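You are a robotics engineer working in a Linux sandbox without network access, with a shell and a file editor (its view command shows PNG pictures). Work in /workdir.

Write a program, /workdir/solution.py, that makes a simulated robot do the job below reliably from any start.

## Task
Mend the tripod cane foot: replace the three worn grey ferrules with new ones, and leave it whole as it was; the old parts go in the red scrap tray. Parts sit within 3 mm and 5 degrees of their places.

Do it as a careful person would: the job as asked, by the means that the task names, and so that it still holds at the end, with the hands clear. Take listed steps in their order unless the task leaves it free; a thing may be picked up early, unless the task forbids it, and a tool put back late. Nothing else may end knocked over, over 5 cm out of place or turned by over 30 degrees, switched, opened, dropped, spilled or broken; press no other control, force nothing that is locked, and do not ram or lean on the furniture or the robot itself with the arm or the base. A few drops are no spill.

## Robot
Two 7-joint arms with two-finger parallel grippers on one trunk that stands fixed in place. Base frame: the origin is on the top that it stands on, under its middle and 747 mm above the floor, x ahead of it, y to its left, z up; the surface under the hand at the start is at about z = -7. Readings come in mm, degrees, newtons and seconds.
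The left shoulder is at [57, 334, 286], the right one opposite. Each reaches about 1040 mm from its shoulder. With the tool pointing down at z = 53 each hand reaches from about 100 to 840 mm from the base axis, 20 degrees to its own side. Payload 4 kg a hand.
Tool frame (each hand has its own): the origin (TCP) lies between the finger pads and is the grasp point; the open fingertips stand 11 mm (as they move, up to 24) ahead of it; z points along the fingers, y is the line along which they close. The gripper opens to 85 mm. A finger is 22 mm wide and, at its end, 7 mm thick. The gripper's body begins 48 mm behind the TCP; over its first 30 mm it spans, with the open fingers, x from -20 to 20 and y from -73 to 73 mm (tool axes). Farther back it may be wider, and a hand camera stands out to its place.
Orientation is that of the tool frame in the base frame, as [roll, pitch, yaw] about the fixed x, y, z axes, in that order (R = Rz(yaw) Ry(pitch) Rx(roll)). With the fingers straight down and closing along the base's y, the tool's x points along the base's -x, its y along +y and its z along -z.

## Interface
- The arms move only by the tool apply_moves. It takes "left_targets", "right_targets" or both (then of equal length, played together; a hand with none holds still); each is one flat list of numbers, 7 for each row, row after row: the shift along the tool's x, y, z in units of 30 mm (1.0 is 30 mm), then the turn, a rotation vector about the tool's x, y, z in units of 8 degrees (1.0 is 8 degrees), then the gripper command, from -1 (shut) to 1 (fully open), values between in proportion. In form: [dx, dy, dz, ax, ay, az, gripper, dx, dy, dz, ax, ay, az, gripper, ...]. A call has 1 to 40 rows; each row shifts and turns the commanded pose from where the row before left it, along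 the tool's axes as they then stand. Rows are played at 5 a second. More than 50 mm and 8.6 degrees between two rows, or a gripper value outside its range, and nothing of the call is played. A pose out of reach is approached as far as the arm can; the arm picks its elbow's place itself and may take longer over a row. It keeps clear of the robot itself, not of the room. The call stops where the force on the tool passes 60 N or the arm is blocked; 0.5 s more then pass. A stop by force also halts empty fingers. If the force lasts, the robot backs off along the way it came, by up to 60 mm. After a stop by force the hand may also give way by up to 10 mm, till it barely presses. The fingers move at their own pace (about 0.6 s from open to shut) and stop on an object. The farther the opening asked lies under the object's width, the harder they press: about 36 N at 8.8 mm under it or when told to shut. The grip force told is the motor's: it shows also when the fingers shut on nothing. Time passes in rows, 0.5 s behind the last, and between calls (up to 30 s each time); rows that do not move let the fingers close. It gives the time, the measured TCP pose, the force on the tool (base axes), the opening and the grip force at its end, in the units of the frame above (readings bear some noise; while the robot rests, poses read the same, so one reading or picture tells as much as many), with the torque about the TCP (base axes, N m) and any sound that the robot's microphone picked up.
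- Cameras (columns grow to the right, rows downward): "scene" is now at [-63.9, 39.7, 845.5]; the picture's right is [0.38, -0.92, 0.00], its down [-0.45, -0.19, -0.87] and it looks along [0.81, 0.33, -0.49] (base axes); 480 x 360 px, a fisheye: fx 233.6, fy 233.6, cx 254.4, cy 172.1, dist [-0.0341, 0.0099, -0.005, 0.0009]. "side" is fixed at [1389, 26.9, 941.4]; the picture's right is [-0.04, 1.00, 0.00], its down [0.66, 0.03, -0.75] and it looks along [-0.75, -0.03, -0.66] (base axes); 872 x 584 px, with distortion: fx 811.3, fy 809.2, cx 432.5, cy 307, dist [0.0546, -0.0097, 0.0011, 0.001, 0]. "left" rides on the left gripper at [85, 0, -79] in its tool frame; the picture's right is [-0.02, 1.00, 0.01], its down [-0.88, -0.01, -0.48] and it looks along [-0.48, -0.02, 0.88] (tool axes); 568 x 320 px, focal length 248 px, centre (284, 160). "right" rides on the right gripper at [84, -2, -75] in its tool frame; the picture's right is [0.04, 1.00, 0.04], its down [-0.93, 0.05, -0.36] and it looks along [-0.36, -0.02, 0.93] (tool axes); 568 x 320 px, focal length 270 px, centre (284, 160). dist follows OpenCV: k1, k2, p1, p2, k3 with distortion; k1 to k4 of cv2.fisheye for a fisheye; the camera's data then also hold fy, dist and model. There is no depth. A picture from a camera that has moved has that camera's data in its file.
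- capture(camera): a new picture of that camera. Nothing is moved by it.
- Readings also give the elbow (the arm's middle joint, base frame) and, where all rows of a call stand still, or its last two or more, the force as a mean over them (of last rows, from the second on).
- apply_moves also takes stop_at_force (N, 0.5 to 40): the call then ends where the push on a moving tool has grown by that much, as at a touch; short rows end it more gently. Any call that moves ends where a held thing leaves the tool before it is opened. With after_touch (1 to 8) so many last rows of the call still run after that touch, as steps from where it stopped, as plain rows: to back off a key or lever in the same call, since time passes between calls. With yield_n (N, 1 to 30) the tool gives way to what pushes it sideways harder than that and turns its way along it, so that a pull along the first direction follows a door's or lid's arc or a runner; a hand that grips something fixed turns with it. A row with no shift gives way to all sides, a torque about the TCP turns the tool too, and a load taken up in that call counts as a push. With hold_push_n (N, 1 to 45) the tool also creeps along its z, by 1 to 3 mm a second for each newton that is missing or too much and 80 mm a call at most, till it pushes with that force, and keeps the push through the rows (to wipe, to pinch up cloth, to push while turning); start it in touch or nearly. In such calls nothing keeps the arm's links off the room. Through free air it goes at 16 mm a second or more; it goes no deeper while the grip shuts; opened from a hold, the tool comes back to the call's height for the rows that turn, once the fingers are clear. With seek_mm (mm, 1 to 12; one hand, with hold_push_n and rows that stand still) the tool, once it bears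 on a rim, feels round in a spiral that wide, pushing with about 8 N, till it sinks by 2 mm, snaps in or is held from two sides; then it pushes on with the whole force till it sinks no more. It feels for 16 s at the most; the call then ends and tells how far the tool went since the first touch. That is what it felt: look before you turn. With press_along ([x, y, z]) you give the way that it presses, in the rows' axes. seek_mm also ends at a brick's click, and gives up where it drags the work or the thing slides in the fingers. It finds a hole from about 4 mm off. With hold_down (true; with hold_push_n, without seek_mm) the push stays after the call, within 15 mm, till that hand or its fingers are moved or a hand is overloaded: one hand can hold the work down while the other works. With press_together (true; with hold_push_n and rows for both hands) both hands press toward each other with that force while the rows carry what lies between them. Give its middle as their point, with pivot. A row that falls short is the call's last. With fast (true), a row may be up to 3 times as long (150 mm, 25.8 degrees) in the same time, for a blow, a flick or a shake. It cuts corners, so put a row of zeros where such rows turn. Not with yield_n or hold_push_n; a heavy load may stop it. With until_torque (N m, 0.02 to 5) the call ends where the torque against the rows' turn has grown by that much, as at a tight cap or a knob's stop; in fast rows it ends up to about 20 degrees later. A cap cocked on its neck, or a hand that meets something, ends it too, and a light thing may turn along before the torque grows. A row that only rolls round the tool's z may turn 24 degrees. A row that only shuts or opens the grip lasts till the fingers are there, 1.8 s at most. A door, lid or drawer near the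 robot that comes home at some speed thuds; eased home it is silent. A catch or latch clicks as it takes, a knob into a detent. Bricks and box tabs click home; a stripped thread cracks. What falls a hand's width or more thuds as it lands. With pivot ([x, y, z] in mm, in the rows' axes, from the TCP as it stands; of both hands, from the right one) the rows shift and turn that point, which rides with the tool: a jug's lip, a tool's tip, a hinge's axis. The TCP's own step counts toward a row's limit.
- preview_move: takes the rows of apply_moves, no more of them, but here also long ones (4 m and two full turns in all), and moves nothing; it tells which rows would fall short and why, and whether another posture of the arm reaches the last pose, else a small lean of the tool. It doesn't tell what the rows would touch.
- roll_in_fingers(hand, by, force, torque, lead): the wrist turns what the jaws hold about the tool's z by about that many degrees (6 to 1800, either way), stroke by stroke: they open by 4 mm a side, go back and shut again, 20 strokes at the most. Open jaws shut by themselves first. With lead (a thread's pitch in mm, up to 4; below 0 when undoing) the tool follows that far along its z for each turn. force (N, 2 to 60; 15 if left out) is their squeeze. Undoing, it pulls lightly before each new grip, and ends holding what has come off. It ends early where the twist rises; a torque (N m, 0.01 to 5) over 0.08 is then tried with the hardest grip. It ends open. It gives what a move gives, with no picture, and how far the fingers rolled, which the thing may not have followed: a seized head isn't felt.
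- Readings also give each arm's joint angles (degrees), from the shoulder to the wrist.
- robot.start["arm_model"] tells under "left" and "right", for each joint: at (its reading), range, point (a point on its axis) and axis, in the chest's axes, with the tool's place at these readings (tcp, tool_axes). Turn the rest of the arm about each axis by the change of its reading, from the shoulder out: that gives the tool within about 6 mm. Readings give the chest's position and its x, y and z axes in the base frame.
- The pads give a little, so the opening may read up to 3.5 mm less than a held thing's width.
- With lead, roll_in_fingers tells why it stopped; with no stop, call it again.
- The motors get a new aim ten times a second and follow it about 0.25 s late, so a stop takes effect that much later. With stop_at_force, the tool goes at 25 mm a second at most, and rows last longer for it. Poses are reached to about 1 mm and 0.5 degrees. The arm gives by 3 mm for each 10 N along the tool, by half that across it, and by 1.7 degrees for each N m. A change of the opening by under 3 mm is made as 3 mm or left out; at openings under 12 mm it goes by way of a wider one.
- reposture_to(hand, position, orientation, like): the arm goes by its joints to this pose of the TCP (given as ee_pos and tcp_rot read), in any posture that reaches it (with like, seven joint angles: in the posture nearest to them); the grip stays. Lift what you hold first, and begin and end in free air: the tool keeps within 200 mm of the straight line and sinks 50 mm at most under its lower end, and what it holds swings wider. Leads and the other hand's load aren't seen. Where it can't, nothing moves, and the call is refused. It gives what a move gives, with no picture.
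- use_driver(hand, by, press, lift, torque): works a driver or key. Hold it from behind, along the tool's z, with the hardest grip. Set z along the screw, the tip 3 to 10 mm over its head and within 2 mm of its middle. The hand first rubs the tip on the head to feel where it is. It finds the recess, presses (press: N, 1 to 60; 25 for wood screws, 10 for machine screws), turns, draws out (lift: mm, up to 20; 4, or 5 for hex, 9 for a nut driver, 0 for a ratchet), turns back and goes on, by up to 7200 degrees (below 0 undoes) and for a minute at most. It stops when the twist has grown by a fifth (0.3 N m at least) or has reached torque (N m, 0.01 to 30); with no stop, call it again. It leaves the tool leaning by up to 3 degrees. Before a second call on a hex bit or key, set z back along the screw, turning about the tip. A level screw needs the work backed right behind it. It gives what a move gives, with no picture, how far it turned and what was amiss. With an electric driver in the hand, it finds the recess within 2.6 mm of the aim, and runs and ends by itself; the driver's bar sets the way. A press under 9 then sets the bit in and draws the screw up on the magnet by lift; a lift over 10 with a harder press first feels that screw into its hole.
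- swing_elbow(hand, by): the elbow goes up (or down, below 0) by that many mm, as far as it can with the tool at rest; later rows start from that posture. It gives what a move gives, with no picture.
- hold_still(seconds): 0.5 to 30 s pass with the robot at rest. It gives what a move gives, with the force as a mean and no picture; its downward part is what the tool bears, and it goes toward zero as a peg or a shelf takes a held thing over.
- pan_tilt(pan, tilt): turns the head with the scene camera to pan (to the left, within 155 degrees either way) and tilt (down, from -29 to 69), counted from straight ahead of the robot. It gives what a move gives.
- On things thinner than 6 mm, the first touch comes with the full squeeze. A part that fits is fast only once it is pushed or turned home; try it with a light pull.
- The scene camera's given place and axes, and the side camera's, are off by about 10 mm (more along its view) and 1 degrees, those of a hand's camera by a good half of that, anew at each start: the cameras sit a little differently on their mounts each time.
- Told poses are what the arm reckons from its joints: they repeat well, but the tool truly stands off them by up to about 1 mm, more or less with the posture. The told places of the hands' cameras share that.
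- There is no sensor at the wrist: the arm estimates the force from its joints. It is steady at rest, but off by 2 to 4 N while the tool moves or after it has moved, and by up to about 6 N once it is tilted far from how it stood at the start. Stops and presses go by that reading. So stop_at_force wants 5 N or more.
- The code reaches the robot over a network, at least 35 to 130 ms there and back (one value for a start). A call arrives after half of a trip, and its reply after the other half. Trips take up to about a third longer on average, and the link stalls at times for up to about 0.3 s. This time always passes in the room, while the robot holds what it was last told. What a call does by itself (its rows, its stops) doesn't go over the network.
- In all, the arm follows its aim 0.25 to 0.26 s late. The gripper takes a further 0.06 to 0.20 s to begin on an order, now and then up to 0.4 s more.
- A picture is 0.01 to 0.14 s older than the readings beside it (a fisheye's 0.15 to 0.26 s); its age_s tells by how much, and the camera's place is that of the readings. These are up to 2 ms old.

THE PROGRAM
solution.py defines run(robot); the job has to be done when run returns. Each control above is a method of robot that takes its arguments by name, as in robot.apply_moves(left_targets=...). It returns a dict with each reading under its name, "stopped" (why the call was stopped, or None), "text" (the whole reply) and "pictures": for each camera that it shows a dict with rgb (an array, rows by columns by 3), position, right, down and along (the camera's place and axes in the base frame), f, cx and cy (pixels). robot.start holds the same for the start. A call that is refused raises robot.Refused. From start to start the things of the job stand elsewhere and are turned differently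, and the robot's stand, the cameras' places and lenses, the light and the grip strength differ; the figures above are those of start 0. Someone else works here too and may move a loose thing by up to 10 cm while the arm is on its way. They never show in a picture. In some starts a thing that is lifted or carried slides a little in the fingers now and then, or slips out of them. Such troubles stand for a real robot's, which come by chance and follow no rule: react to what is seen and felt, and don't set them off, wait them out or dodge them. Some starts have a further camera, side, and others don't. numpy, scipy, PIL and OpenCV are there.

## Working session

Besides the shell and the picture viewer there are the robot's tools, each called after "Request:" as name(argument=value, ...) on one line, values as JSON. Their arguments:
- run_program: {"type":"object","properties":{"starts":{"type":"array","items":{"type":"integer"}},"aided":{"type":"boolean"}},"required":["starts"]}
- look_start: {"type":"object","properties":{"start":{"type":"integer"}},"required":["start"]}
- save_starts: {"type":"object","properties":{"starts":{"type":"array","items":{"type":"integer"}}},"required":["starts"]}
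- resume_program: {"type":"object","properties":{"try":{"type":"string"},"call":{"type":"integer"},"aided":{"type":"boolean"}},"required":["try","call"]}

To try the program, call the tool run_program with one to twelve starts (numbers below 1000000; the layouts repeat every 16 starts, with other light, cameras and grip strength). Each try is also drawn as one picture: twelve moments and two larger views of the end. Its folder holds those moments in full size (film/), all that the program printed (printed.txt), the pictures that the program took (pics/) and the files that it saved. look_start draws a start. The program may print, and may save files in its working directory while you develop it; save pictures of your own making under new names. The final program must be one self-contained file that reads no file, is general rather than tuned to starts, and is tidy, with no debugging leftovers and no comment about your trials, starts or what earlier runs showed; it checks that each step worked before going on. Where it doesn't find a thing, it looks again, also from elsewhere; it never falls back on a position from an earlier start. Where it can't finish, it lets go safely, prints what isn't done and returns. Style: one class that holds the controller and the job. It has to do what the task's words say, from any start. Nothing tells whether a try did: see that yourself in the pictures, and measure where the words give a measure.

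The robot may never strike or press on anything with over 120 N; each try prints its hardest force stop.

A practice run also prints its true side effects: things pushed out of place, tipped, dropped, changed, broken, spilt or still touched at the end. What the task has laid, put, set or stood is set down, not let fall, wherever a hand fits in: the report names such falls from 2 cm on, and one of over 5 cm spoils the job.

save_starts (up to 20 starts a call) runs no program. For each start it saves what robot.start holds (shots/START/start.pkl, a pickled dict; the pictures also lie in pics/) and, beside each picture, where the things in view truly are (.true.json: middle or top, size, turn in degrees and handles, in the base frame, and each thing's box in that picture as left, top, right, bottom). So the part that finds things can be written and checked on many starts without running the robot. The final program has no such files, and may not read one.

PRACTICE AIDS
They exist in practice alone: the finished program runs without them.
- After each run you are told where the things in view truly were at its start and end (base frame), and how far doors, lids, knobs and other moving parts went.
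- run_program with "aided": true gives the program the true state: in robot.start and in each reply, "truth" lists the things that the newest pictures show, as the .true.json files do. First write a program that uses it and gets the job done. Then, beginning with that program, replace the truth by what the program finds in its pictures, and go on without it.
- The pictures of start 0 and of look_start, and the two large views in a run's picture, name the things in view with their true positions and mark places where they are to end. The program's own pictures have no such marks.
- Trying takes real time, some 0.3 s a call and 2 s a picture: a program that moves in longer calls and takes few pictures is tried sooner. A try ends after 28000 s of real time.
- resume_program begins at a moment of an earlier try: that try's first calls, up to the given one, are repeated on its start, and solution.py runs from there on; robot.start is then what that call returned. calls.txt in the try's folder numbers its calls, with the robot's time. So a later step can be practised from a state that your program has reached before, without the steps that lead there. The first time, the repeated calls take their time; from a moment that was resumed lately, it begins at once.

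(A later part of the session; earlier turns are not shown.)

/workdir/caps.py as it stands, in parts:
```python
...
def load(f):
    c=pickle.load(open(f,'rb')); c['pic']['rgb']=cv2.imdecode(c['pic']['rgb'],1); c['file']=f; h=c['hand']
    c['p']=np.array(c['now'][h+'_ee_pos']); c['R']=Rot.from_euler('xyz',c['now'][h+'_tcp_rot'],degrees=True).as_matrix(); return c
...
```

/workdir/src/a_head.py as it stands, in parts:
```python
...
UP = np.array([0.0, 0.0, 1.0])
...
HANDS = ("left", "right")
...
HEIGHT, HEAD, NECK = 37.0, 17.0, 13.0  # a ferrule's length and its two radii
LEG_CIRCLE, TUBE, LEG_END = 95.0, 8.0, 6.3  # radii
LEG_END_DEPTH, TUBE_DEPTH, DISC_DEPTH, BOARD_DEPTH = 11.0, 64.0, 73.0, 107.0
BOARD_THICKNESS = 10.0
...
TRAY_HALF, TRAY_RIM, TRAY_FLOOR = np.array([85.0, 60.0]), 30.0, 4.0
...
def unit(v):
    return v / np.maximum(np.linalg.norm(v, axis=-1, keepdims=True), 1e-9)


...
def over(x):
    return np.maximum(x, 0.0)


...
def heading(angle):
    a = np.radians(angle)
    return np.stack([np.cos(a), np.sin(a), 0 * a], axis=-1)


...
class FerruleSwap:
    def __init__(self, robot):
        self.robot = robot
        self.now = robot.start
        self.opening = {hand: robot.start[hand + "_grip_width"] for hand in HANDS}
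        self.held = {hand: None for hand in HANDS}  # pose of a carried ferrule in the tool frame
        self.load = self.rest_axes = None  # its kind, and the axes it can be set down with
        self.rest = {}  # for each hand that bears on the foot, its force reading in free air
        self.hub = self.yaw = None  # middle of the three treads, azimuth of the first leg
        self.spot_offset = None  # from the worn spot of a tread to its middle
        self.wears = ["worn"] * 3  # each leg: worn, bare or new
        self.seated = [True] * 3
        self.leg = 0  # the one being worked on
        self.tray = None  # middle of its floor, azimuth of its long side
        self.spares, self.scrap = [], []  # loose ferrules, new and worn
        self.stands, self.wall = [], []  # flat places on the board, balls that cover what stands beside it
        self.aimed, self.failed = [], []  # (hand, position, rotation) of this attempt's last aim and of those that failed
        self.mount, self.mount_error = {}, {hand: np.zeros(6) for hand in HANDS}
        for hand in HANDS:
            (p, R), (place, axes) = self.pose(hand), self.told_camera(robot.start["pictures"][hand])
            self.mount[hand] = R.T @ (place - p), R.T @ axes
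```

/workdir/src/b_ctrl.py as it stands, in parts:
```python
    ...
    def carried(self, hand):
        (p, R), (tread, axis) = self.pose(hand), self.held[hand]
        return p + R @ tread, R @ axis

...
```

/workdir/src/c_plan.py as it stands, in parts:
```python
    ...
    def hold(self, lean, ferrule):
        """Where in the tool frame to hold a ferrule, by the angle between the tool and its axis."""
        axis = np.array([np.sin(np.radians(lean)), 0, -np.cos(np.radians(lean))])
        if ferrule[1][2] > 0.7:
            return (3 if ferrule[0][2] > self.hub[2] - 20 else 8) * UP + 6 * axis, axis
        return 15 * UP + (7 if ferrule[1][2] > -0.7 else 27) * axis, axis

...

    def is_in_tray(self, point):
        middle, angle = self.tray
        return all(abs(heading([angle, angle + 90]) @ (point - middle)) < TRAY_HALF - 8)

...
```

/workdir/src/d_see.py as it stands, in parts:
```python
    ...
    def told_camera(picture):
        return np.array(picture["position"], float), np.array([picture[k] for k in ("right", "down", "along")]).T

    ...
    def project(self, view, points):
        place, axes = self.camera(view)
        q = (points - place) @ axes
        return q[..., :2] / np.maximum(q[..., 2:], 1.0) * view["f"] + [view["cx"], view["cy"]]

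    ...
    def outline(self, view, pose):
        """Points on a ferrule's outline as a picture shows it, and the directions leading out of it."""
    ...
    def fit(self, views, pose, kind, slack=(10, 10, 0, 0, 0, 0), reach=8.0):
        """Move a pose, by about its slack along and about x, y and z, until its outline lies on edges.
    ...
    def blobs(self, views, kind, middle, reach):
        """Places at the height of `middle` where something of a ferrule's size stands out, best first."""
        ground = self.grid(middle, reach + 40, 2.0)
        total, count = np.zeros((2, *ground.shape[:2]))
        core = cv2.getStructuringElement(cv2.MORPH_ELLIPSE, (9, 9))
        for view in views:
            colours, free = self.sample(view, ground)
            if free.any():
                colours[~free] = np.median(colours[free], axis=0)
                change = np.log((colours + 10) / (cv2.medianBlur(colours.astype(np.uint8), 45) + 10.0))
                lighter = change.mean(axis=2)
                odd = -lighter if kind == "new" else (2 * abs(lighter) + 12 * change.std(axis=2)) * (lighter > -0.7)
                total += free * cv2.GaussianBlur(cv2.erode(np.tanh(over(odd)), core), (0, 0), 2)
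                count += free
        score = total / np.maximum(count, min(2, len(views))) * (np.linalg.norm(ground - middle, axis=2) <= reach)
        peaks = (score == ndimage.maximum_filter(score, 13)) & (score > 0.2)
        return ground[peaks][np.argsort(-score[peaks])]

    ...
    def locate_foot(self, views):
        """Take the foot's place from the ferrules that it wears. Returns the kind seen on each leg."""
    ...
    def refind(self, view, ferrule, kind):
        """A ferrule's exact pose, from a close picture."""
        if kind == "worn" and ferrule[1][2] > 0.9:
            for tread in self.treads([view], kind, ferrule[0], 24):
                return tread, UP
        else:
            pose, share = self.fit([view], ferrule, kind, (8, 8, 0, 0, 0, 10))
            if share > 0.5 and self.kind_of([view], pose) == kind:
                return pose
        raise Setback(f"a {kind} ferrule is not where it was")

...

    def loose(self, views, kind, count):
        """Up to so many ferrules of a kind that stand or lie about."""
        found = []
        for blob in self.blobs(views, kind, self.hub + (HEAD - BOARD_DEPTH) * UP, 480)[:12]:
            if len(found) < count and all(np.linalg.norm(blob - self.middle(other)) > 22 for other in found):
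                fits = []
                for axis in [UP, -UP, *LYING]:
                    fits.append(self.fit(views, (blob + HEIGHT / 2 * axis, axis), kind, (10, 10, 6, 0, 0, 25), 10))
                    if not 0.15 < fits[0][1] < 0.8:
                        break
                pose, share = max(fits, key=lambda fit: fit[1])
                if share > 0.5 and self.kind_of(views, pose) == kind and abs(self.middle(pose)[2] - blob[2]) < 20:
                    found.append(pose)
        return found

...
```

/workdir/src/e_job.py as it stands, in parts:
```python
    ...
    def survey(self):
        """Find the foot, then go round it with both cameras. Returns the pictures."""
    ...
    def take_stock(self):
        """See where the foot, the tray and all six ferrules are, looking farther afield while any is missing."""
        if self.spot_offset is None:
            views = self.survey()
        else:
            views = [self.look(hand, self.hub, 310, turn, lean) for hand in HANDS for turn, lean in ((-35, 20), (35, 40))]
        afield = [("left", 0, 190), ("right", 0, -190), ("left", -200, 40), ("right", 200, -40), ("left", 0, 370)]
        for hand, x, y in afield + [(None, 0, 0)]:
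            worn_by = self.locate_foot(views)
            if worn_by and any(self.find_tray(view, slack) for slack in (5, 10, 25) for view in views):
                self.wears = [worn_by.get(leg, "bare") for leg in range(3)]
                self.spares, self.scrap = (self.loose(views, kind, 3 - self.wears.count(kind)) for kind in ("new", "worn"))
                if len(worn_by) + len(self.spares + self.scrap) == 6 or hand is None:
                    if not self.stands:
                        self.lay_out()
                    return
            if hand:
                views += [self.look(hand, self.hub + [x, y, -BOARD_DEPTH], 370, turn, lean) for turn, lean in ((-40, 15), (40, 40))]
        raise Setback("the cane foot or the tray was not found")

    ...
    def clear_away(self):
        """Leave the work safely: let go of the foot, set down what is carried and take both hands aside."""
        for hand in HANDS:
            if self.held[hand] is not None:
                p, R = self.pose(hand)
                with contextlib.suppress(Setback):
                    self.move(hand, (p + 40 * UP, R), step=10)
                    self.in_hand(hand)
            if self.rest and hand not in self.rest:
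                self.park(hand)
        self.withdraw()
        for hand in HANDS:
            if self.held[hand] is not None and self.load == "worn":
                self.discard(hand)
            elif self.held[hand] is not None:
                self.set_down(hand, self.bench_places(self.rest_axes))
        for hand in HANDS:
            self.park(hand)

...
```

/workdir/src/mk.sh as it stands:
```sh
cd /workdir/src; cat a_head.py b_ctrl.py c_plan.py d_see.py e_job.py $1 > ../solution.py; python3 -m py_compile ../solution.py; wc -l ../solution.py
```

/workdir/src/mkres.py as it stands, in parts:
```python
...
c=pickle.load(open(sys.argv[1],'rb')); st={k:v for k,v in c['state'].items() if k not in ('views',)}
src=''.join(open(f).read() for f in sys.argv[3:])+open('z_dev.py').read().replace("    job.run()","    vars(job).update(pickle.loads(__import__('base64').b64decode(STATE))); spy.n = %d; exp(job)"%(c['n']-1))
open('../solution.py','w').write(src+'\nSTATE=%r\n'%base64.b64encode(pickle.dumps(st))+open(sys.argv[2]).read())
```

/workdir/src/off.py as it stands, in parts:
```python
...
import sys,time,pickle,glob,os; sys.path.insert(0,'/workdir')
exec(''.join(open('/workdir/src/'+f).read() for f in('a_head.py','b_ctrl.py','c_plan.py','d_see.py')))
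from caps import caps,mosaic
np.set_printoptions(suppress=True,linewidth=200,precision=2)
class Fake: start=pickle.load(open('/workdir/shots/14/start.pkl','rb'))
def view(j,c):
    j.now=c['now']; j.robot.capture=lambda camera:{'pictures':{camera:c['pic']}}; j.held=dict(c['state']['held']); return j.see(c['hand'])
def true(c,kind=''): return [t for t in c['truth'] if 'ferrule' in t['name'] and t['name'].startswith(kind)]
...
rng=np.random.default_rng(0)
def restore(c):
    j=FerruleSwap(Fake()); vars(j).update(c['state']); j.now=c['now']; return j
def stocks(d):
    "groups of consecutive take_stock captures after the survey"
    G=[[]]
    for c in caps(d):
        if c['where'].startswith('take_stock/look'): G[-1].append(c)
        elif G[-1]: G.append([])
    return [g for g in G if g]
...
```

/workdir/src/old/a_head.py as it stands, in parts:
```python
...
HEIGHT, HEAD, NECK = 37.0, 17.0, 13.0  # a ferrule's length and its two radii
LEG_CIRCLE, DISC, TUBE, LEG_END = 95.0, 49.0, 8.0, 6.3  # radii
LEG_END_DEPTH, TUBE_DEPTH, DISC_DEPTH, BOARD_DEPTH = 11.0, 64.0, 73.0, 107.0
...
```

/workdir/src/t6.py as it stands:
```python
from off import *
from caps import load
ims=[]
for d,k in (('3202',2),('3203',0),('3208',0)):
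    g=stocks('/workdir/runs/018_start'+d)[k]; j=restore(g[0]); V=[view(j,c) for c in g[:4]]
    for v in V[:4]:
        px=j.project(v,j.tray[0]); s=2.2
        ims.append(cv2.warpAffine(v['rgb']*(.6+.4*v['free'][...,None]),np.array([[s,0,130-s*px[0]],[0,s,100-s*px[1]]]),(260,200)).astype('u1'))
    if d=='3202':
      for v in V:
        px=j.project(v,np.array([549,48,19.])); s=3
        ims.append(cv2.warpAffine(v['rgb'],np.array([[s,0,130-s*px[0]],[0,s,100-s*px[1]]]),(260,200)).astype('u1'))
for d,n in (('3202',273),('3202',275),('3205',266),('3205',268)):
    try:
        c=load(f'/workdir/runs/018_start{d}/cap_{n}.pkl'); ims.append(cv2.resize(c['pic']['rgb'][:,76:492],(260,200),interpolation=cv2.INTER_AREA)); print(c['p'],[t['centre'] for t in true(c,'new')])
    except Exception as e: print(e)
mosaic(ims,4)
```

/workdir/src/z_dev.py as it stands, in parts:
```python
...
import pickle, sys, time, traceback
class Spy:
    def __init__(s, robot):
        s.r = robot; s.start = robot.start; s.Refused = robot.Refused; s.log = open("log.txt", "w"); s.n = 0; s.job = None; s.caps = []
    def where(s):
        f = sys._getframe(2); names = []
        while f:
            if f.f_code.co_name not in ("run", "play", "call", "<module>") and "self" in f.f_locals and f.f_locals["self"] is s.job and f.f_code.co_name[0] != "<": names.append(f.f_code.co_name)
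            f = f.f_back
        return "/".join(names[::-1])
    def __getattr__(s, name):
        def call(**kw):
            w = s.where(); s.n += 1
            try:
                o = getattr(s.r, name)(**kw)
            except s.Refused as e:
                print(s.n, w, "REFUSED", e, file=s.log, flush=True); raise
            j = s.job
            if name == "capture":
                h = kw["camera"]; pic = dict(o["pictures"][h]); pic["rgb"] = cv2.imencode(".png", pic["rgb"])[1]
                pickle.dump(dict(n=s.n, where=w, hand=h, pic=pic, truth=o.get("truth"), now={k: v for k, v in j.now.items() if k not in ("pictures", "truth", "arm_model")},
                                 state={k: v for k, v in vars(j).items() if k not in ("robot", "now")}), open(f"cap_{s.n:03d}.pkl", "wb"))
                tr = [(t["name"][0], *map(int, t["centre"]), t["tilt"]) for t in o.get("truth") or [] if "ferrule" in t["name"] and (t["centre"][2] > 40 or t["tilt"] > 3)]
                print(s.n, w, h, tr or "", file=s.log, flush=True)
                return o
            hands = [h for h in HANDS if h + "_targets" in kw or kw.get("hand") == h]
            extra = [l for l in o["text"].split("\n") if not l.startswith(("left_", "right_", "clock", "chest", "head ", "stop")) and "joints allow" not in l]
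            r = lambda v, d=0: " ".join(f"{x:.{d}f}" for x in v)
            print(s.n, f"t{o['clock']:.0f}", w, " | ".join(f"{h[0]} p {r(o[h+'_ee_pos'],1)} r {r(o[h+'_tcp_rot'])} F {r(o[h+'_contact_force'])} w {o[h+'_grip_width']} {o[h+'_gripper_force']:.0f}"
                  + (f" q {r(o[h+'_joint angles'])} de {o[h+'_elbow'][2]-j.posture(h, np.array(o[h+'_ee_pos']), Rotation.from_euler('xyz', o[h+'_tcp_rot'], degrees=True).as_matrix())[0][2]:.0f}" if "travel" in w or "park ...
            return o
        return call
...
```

View /workdir/m0.png

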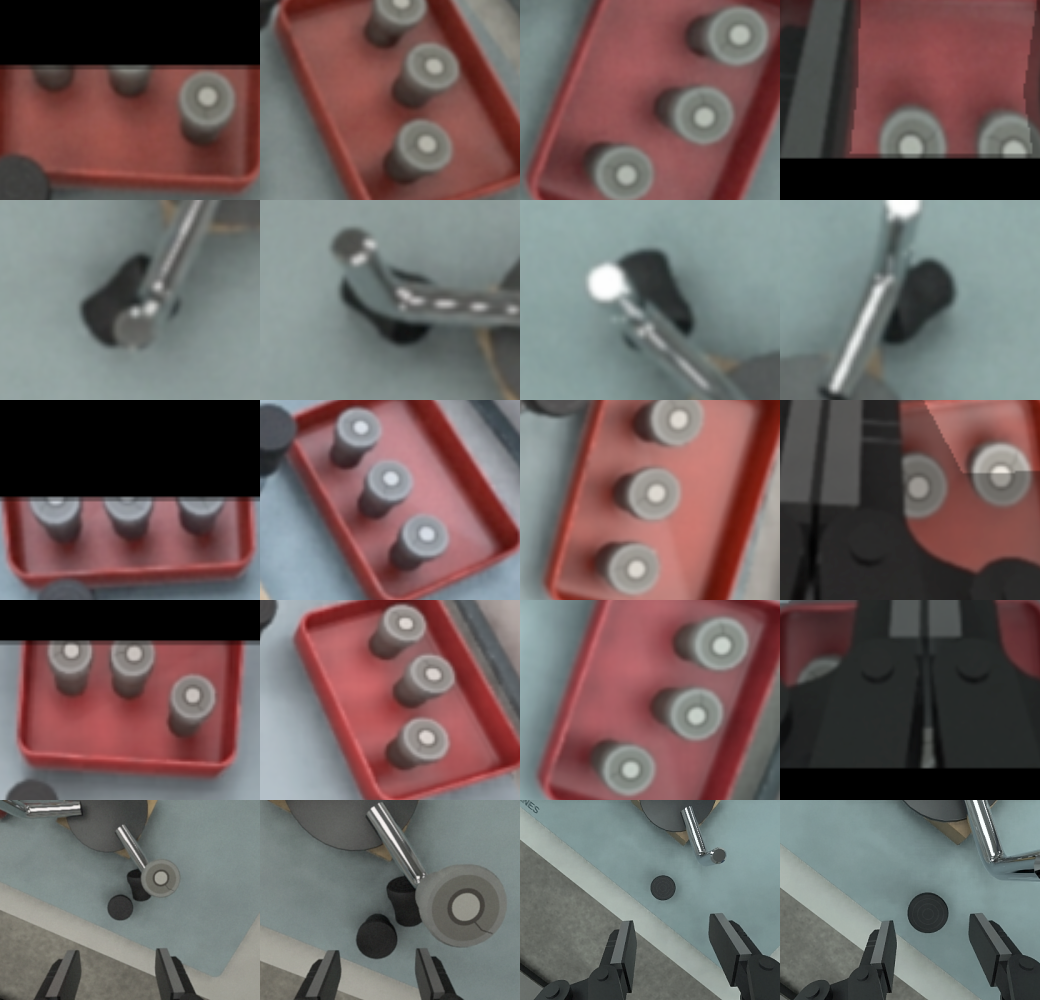

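```bash
cd /workdir/src; mkdir -p old/v18; cp a_head.py b_ctrl.py c_plan.py d_see.py e_job.py old/v18/
python3 - <<'EOF'
import re
s=open('d_see.py').read()
s=s.replace('''        if self.held[hand] is not None:
            points, normals = self.outline(view, self.carried(hand))
            hulls.append(points + 2 * normals)
        for hull in hulls:
            cv2.fillConvexPoly(view["free"], cv2.convexHull(self.project(view, hull).astype(np.int32)), 0)
        return view
''','''        return self.masked(view, hulls, [] if self.held[hand] is None else [self.carried(hand)])

    def masked(self, view, hulls, ferrules):
        """The picture without what these convex bodies and ferrules cover."""
        free = view["free"].copy()
        for hull in hulls + [points + 2 * normals for points, normals in (self.outline(view, f) for f in ferrules)]:
            cv2.fillConvexPoly(free, cv2.convexHull(np.rint(self.project(view, hull)).astype(np.int32)), 0)
        return dict(view, free=free)

    def past_foot(self, view):
        """The picture without the foot, which hides what lies below it."""
        ball = (TUBE + 1.5) * unit(np.array(list(itertools.product((-1, 0, 1), repeat=3))))
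        hulls = [self.hub - DISC_DEPTH * UP + (DISC + 1.5) * heading(range(0, 360, 15))]
        for leg in range(3):
            knee = self.tread(leg) - TUBE_DEPTH * UP
            for end in (self.hub - TUBE_DEPTH * UP, self.tread(leg) - LEG_END_DEPTH * UP):
                hulls.append(np.r_[knee + ball, end + ball])
        return self.masked(view, hulls, [(self.tread(leg), UP) for leg in range(3) if self.wears[leg] != "bare"])
''')
s=s.replace('''cv2.erode(np.tanh(over(odd)), core)''','''cv2.erode(np.where(free, np.tanh(over(odd)), 1), core)''')
s=s.replace('''                total += free * cv2.GaussianBlur(cv2.erode(np.where(free, np.tanh(over(odd)), 1), core), (0, 0), 2)
                count += free
        score = total / np.maximum(count, min(2, len(views))) * (np.linalg.norm(ground - middle, axis=2) <= reach)
''','''                total += free * cv2.erode(np.where(free, np.tanh(over(odd)), 1), core)
                count += free
        score = cv2.GaussianBlur(total / np.maximum(count, min(2, len(views))), (0, 0), 2)
        score *= np.linalg.norm(ground - middle, axis=2) <= reach
''')
s=s.replace('''        else:
            pose, share = self.fit([view], ferrule, kind, (8, 8, 0, 0, 0, 10))
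''','''        else:
            view = view if self.is_on_leg(ferrule) else self.past_foot(view)
            pose, share = self.fit([view], ferrule, kind, (8, 8, 0, 0, 0, 10))
''')
s=s.replace('''    def loose(self, views, kind, count):
        """Up to so many ferrules of a kind that stand or lie about."""
        found = []
''','''    def standing_worn(self, views):
        """The loose worn ferrules whose spots two or more pictures show at one place."""
        groups, found = [], []
        for floor in (TRAY_FLOOR, 0, -BOARD_THICKNESS):
            middle = self.hub + (floor + HEIGHT - BOARD_DEPTH) * UP
            spots = np.reshape([spot for view in views for spot in self.spots(view, middle, 420, 1.0)], (-1, 3))
            for spot in spots:
                near = over(1 - np.linalg.norm(spots - spot, axis=1) / 3)
                if near.sum() > 1.2 and self.is_in_tray(spot) == (floor > 0):
                    groups.append((near.sum(), near @ spots / near.sum() + self.spot_offset))
        for _, tread in sorted(groups, key=lambda group: -group[0]):
            if all(np.linalg.norm(tread - other) > 22 for other, _ in found):
                if self.fit(views, (tread, UP), "worn", (1, 1, 0, 0, 0, 0), 2)[1] > 0.35:
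                    found.append((tread, UP))
        return found

    def loose(self, views, kind, count):
        """Up to so many ferrules of a kind that stand or lie about."""
        views = [self.past_foot(view) for view in views]
        found = self.standing_worn(views)[:count] if kind == "worn" and count else []
''')
open('d_see.py','w').write(s)
s=open('c_plan.py').read()
s=s.replace("(3 if ferrule[0][2] > self.hub[2] - 20 else 8)","(3 if self.is_on_leg(ferrule) else 8)")
s=s.replace('''    def is_in_tray(self, point):''','''    def is_on_leg(self, ferrule):
        return ferrule[0][2] > self.hub[2] - 20

    def is_in_tray(self, point):''')
open('c_plan.py','w').write(s)
s=open('a_head.py').read()
s=s.replace("LEG_CIRCLE, TUBE, LEG_END = 95.0, 8.0, 6.3","LEG_CIRCLE, DISC, TUBE, LEG_END = 95.0, 49.0, 8.0, 6.3")
s=s.replace('''self.told_camera(robot.start["pictures"][hand])''','''self.told_camera(robot.capture(camera=hand)["pictures"][hand])''')
open('a_head.py','w').write(s)
s=open('e_job.py').read()
s=s.replace('''        if self.spot_offset is None:
            views = self.survey()''','''        self.opening = dict.fromkeys(HANDS, 85)
        if self.spot_offset is None:
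            views = self.survey()''')
open('e_job.py','w').write(s)
s=open('z_dev.py').read()
s=s.replace('''            w = s.where(); s.n += 1
            try:
                o = getattr(s.r, name)(**kw)
''','''            if s.job is None: s.n += 1; return getattr(s.r, name)(**kw)
            w = s.where(); s.n += 1
            try:
                o = s.inject(name, kw, w) or getattr(s.r, name)(**kw)
''')
s=s.replace('''    def __getattr__(s, name):''','''    def inject(s, name, kw, w):
        j = s.job
        for h in HANDS:
            rows = kw.get(h + "_targets")
            if name == "apply_moves" and rows and j.held[h] is not None and w.endswith("move") and DROPS.get(j.load, 0) > 0 and not j.rest and "clear_away" not in w and s.rng.random() < 0.3:
                DROPS[j.load] -= 1; k = 7 * s.rng.integers(1, len(rows) // 7 + 1); s.n += 1
                s.r.apply_moves(**{h + "_targets": rows[:k] + [0, 0, 0, 0, 0, 0, 0.1] * 4})
                o = s.r.apply_moves(**{h + "_targets": [0, 0, 0, 0, 0, 0, rows[6]] * 4})
                o["stopped"] = "TEST DROP of a " + j.load; return o
    def __getattr__(s, name):''')
s=s.replace("s.caps = []","s.rng = np.random.default_rng(int(abs(robot.start['left_ee_pos'][0] * 1000 + robot.start['right_ee_pos'][1] * 10)))")
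s=s.replace("class Spy:","DROPS = {}\nclass Spy:")
open('z_dev.py','w').write(s)
open('z_drop.py','w').write("DROPS.update(new=2, worn=2)\n")
s=open('off.py').read()
s=s.replace("class Fake: start=pickle.load(open('/workdir/shots/14/start.pkl','rb'))","class Fake:\n    start=pickle.load(open('/workdir/shots/14/start.pkl','rb'))\n    def capture(s,camera): return s.start")
open('off.py','w').write(s)
open('t7.py','w').write('''from off import *
# loose() on all stock groups of the runs matching argv[1]; prints misses / false finds
for d in sorted(sum((glob.glob('/workdir/runs/'+a+'*') for a in sys.argv[1:]),[])):
    o=[]
    for g in stocks(d)[:7]:
        j=restore(g[0]); V=[view(j,c) for c in g[:4]]; t0=time.time()
        w=j.locate_foot(V); j.wears=[w.get(l,'bare') for l in range(3)]
        T={tuple(t['centre']):t for c in g for t in true(c) if t['centre'][2]<60}; r='%d:'%g[0]['n']
        for k in('new','worn'):
            F=j.loose(V,k,3-j.wears.count(k)); M=[m for m,t in T.items() if t['name'].startswith(k)]
            for m in M:
                e=[np.linalg.norm(j.middle(f)-m) for f in F]+[99]; i=np.argmin(e); tl=T[m]['tilt']
                if e[i]>15: r+=' MISS(%s t%d)'%(k[0],tl); continue
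                dt=abs(np.degrees(np.arccos(F[i][1][2]))-tl)
                r+='.' if e[i]<3 and tl<5 and dt<5 else ' %s:t%d e%.0f%s'%(k[0],tl,e[i],' TILT%d'%dt if dt>15 else '')
            for f in F:
                if min([np.linalg.norm(j.middle(f)-m) for m in M]+[99])>15: r+=' FALSE(%s %s)'%(k[0],j.middle(f).round())
        o.append(r)
    print(d[-4:],*o,'%.0fs'%(time.time()-t0))
''')
EOF
time python3 t7.py 018
```

```text
3201 336:... 1s
3202 205:. n:t69 e2 w:t0 e4. 284: n:t0 e2 n:t71 e1 w:t0 e3. 447: n:t80 e3... 468: n:t80 e3... 540: n:t80 e3... 564: n:t80 e3... 636: n:t80 e3... 1s
3203 308:.. w:t0 e3 1s
3204 170:.... 339:... 1s
3205 280:.... 361:... 1s
3206 91:.... 352:... 1s
3208 304: w:t0 e5 w:t0 e6 w:t0 e3 2s
3209 316:... 1s
3210 345:... 1s
3211 347:... 1s
3212 329:... 1s
3214 308:... 1s/workdir/src/t7.py:14: RuntimeWarning: invalid value encountered in arccos
  dt=abs(np.degrees(np.arccos(F[i][1][2]))-tl)

real	0m32.241s
user	0m33.313s
sys	0m0.801s
```

```bash
cd /workdir; sh src/mk.sh "z_dev.py z_drop.py"
```

```text
1193 ../solution.py
```

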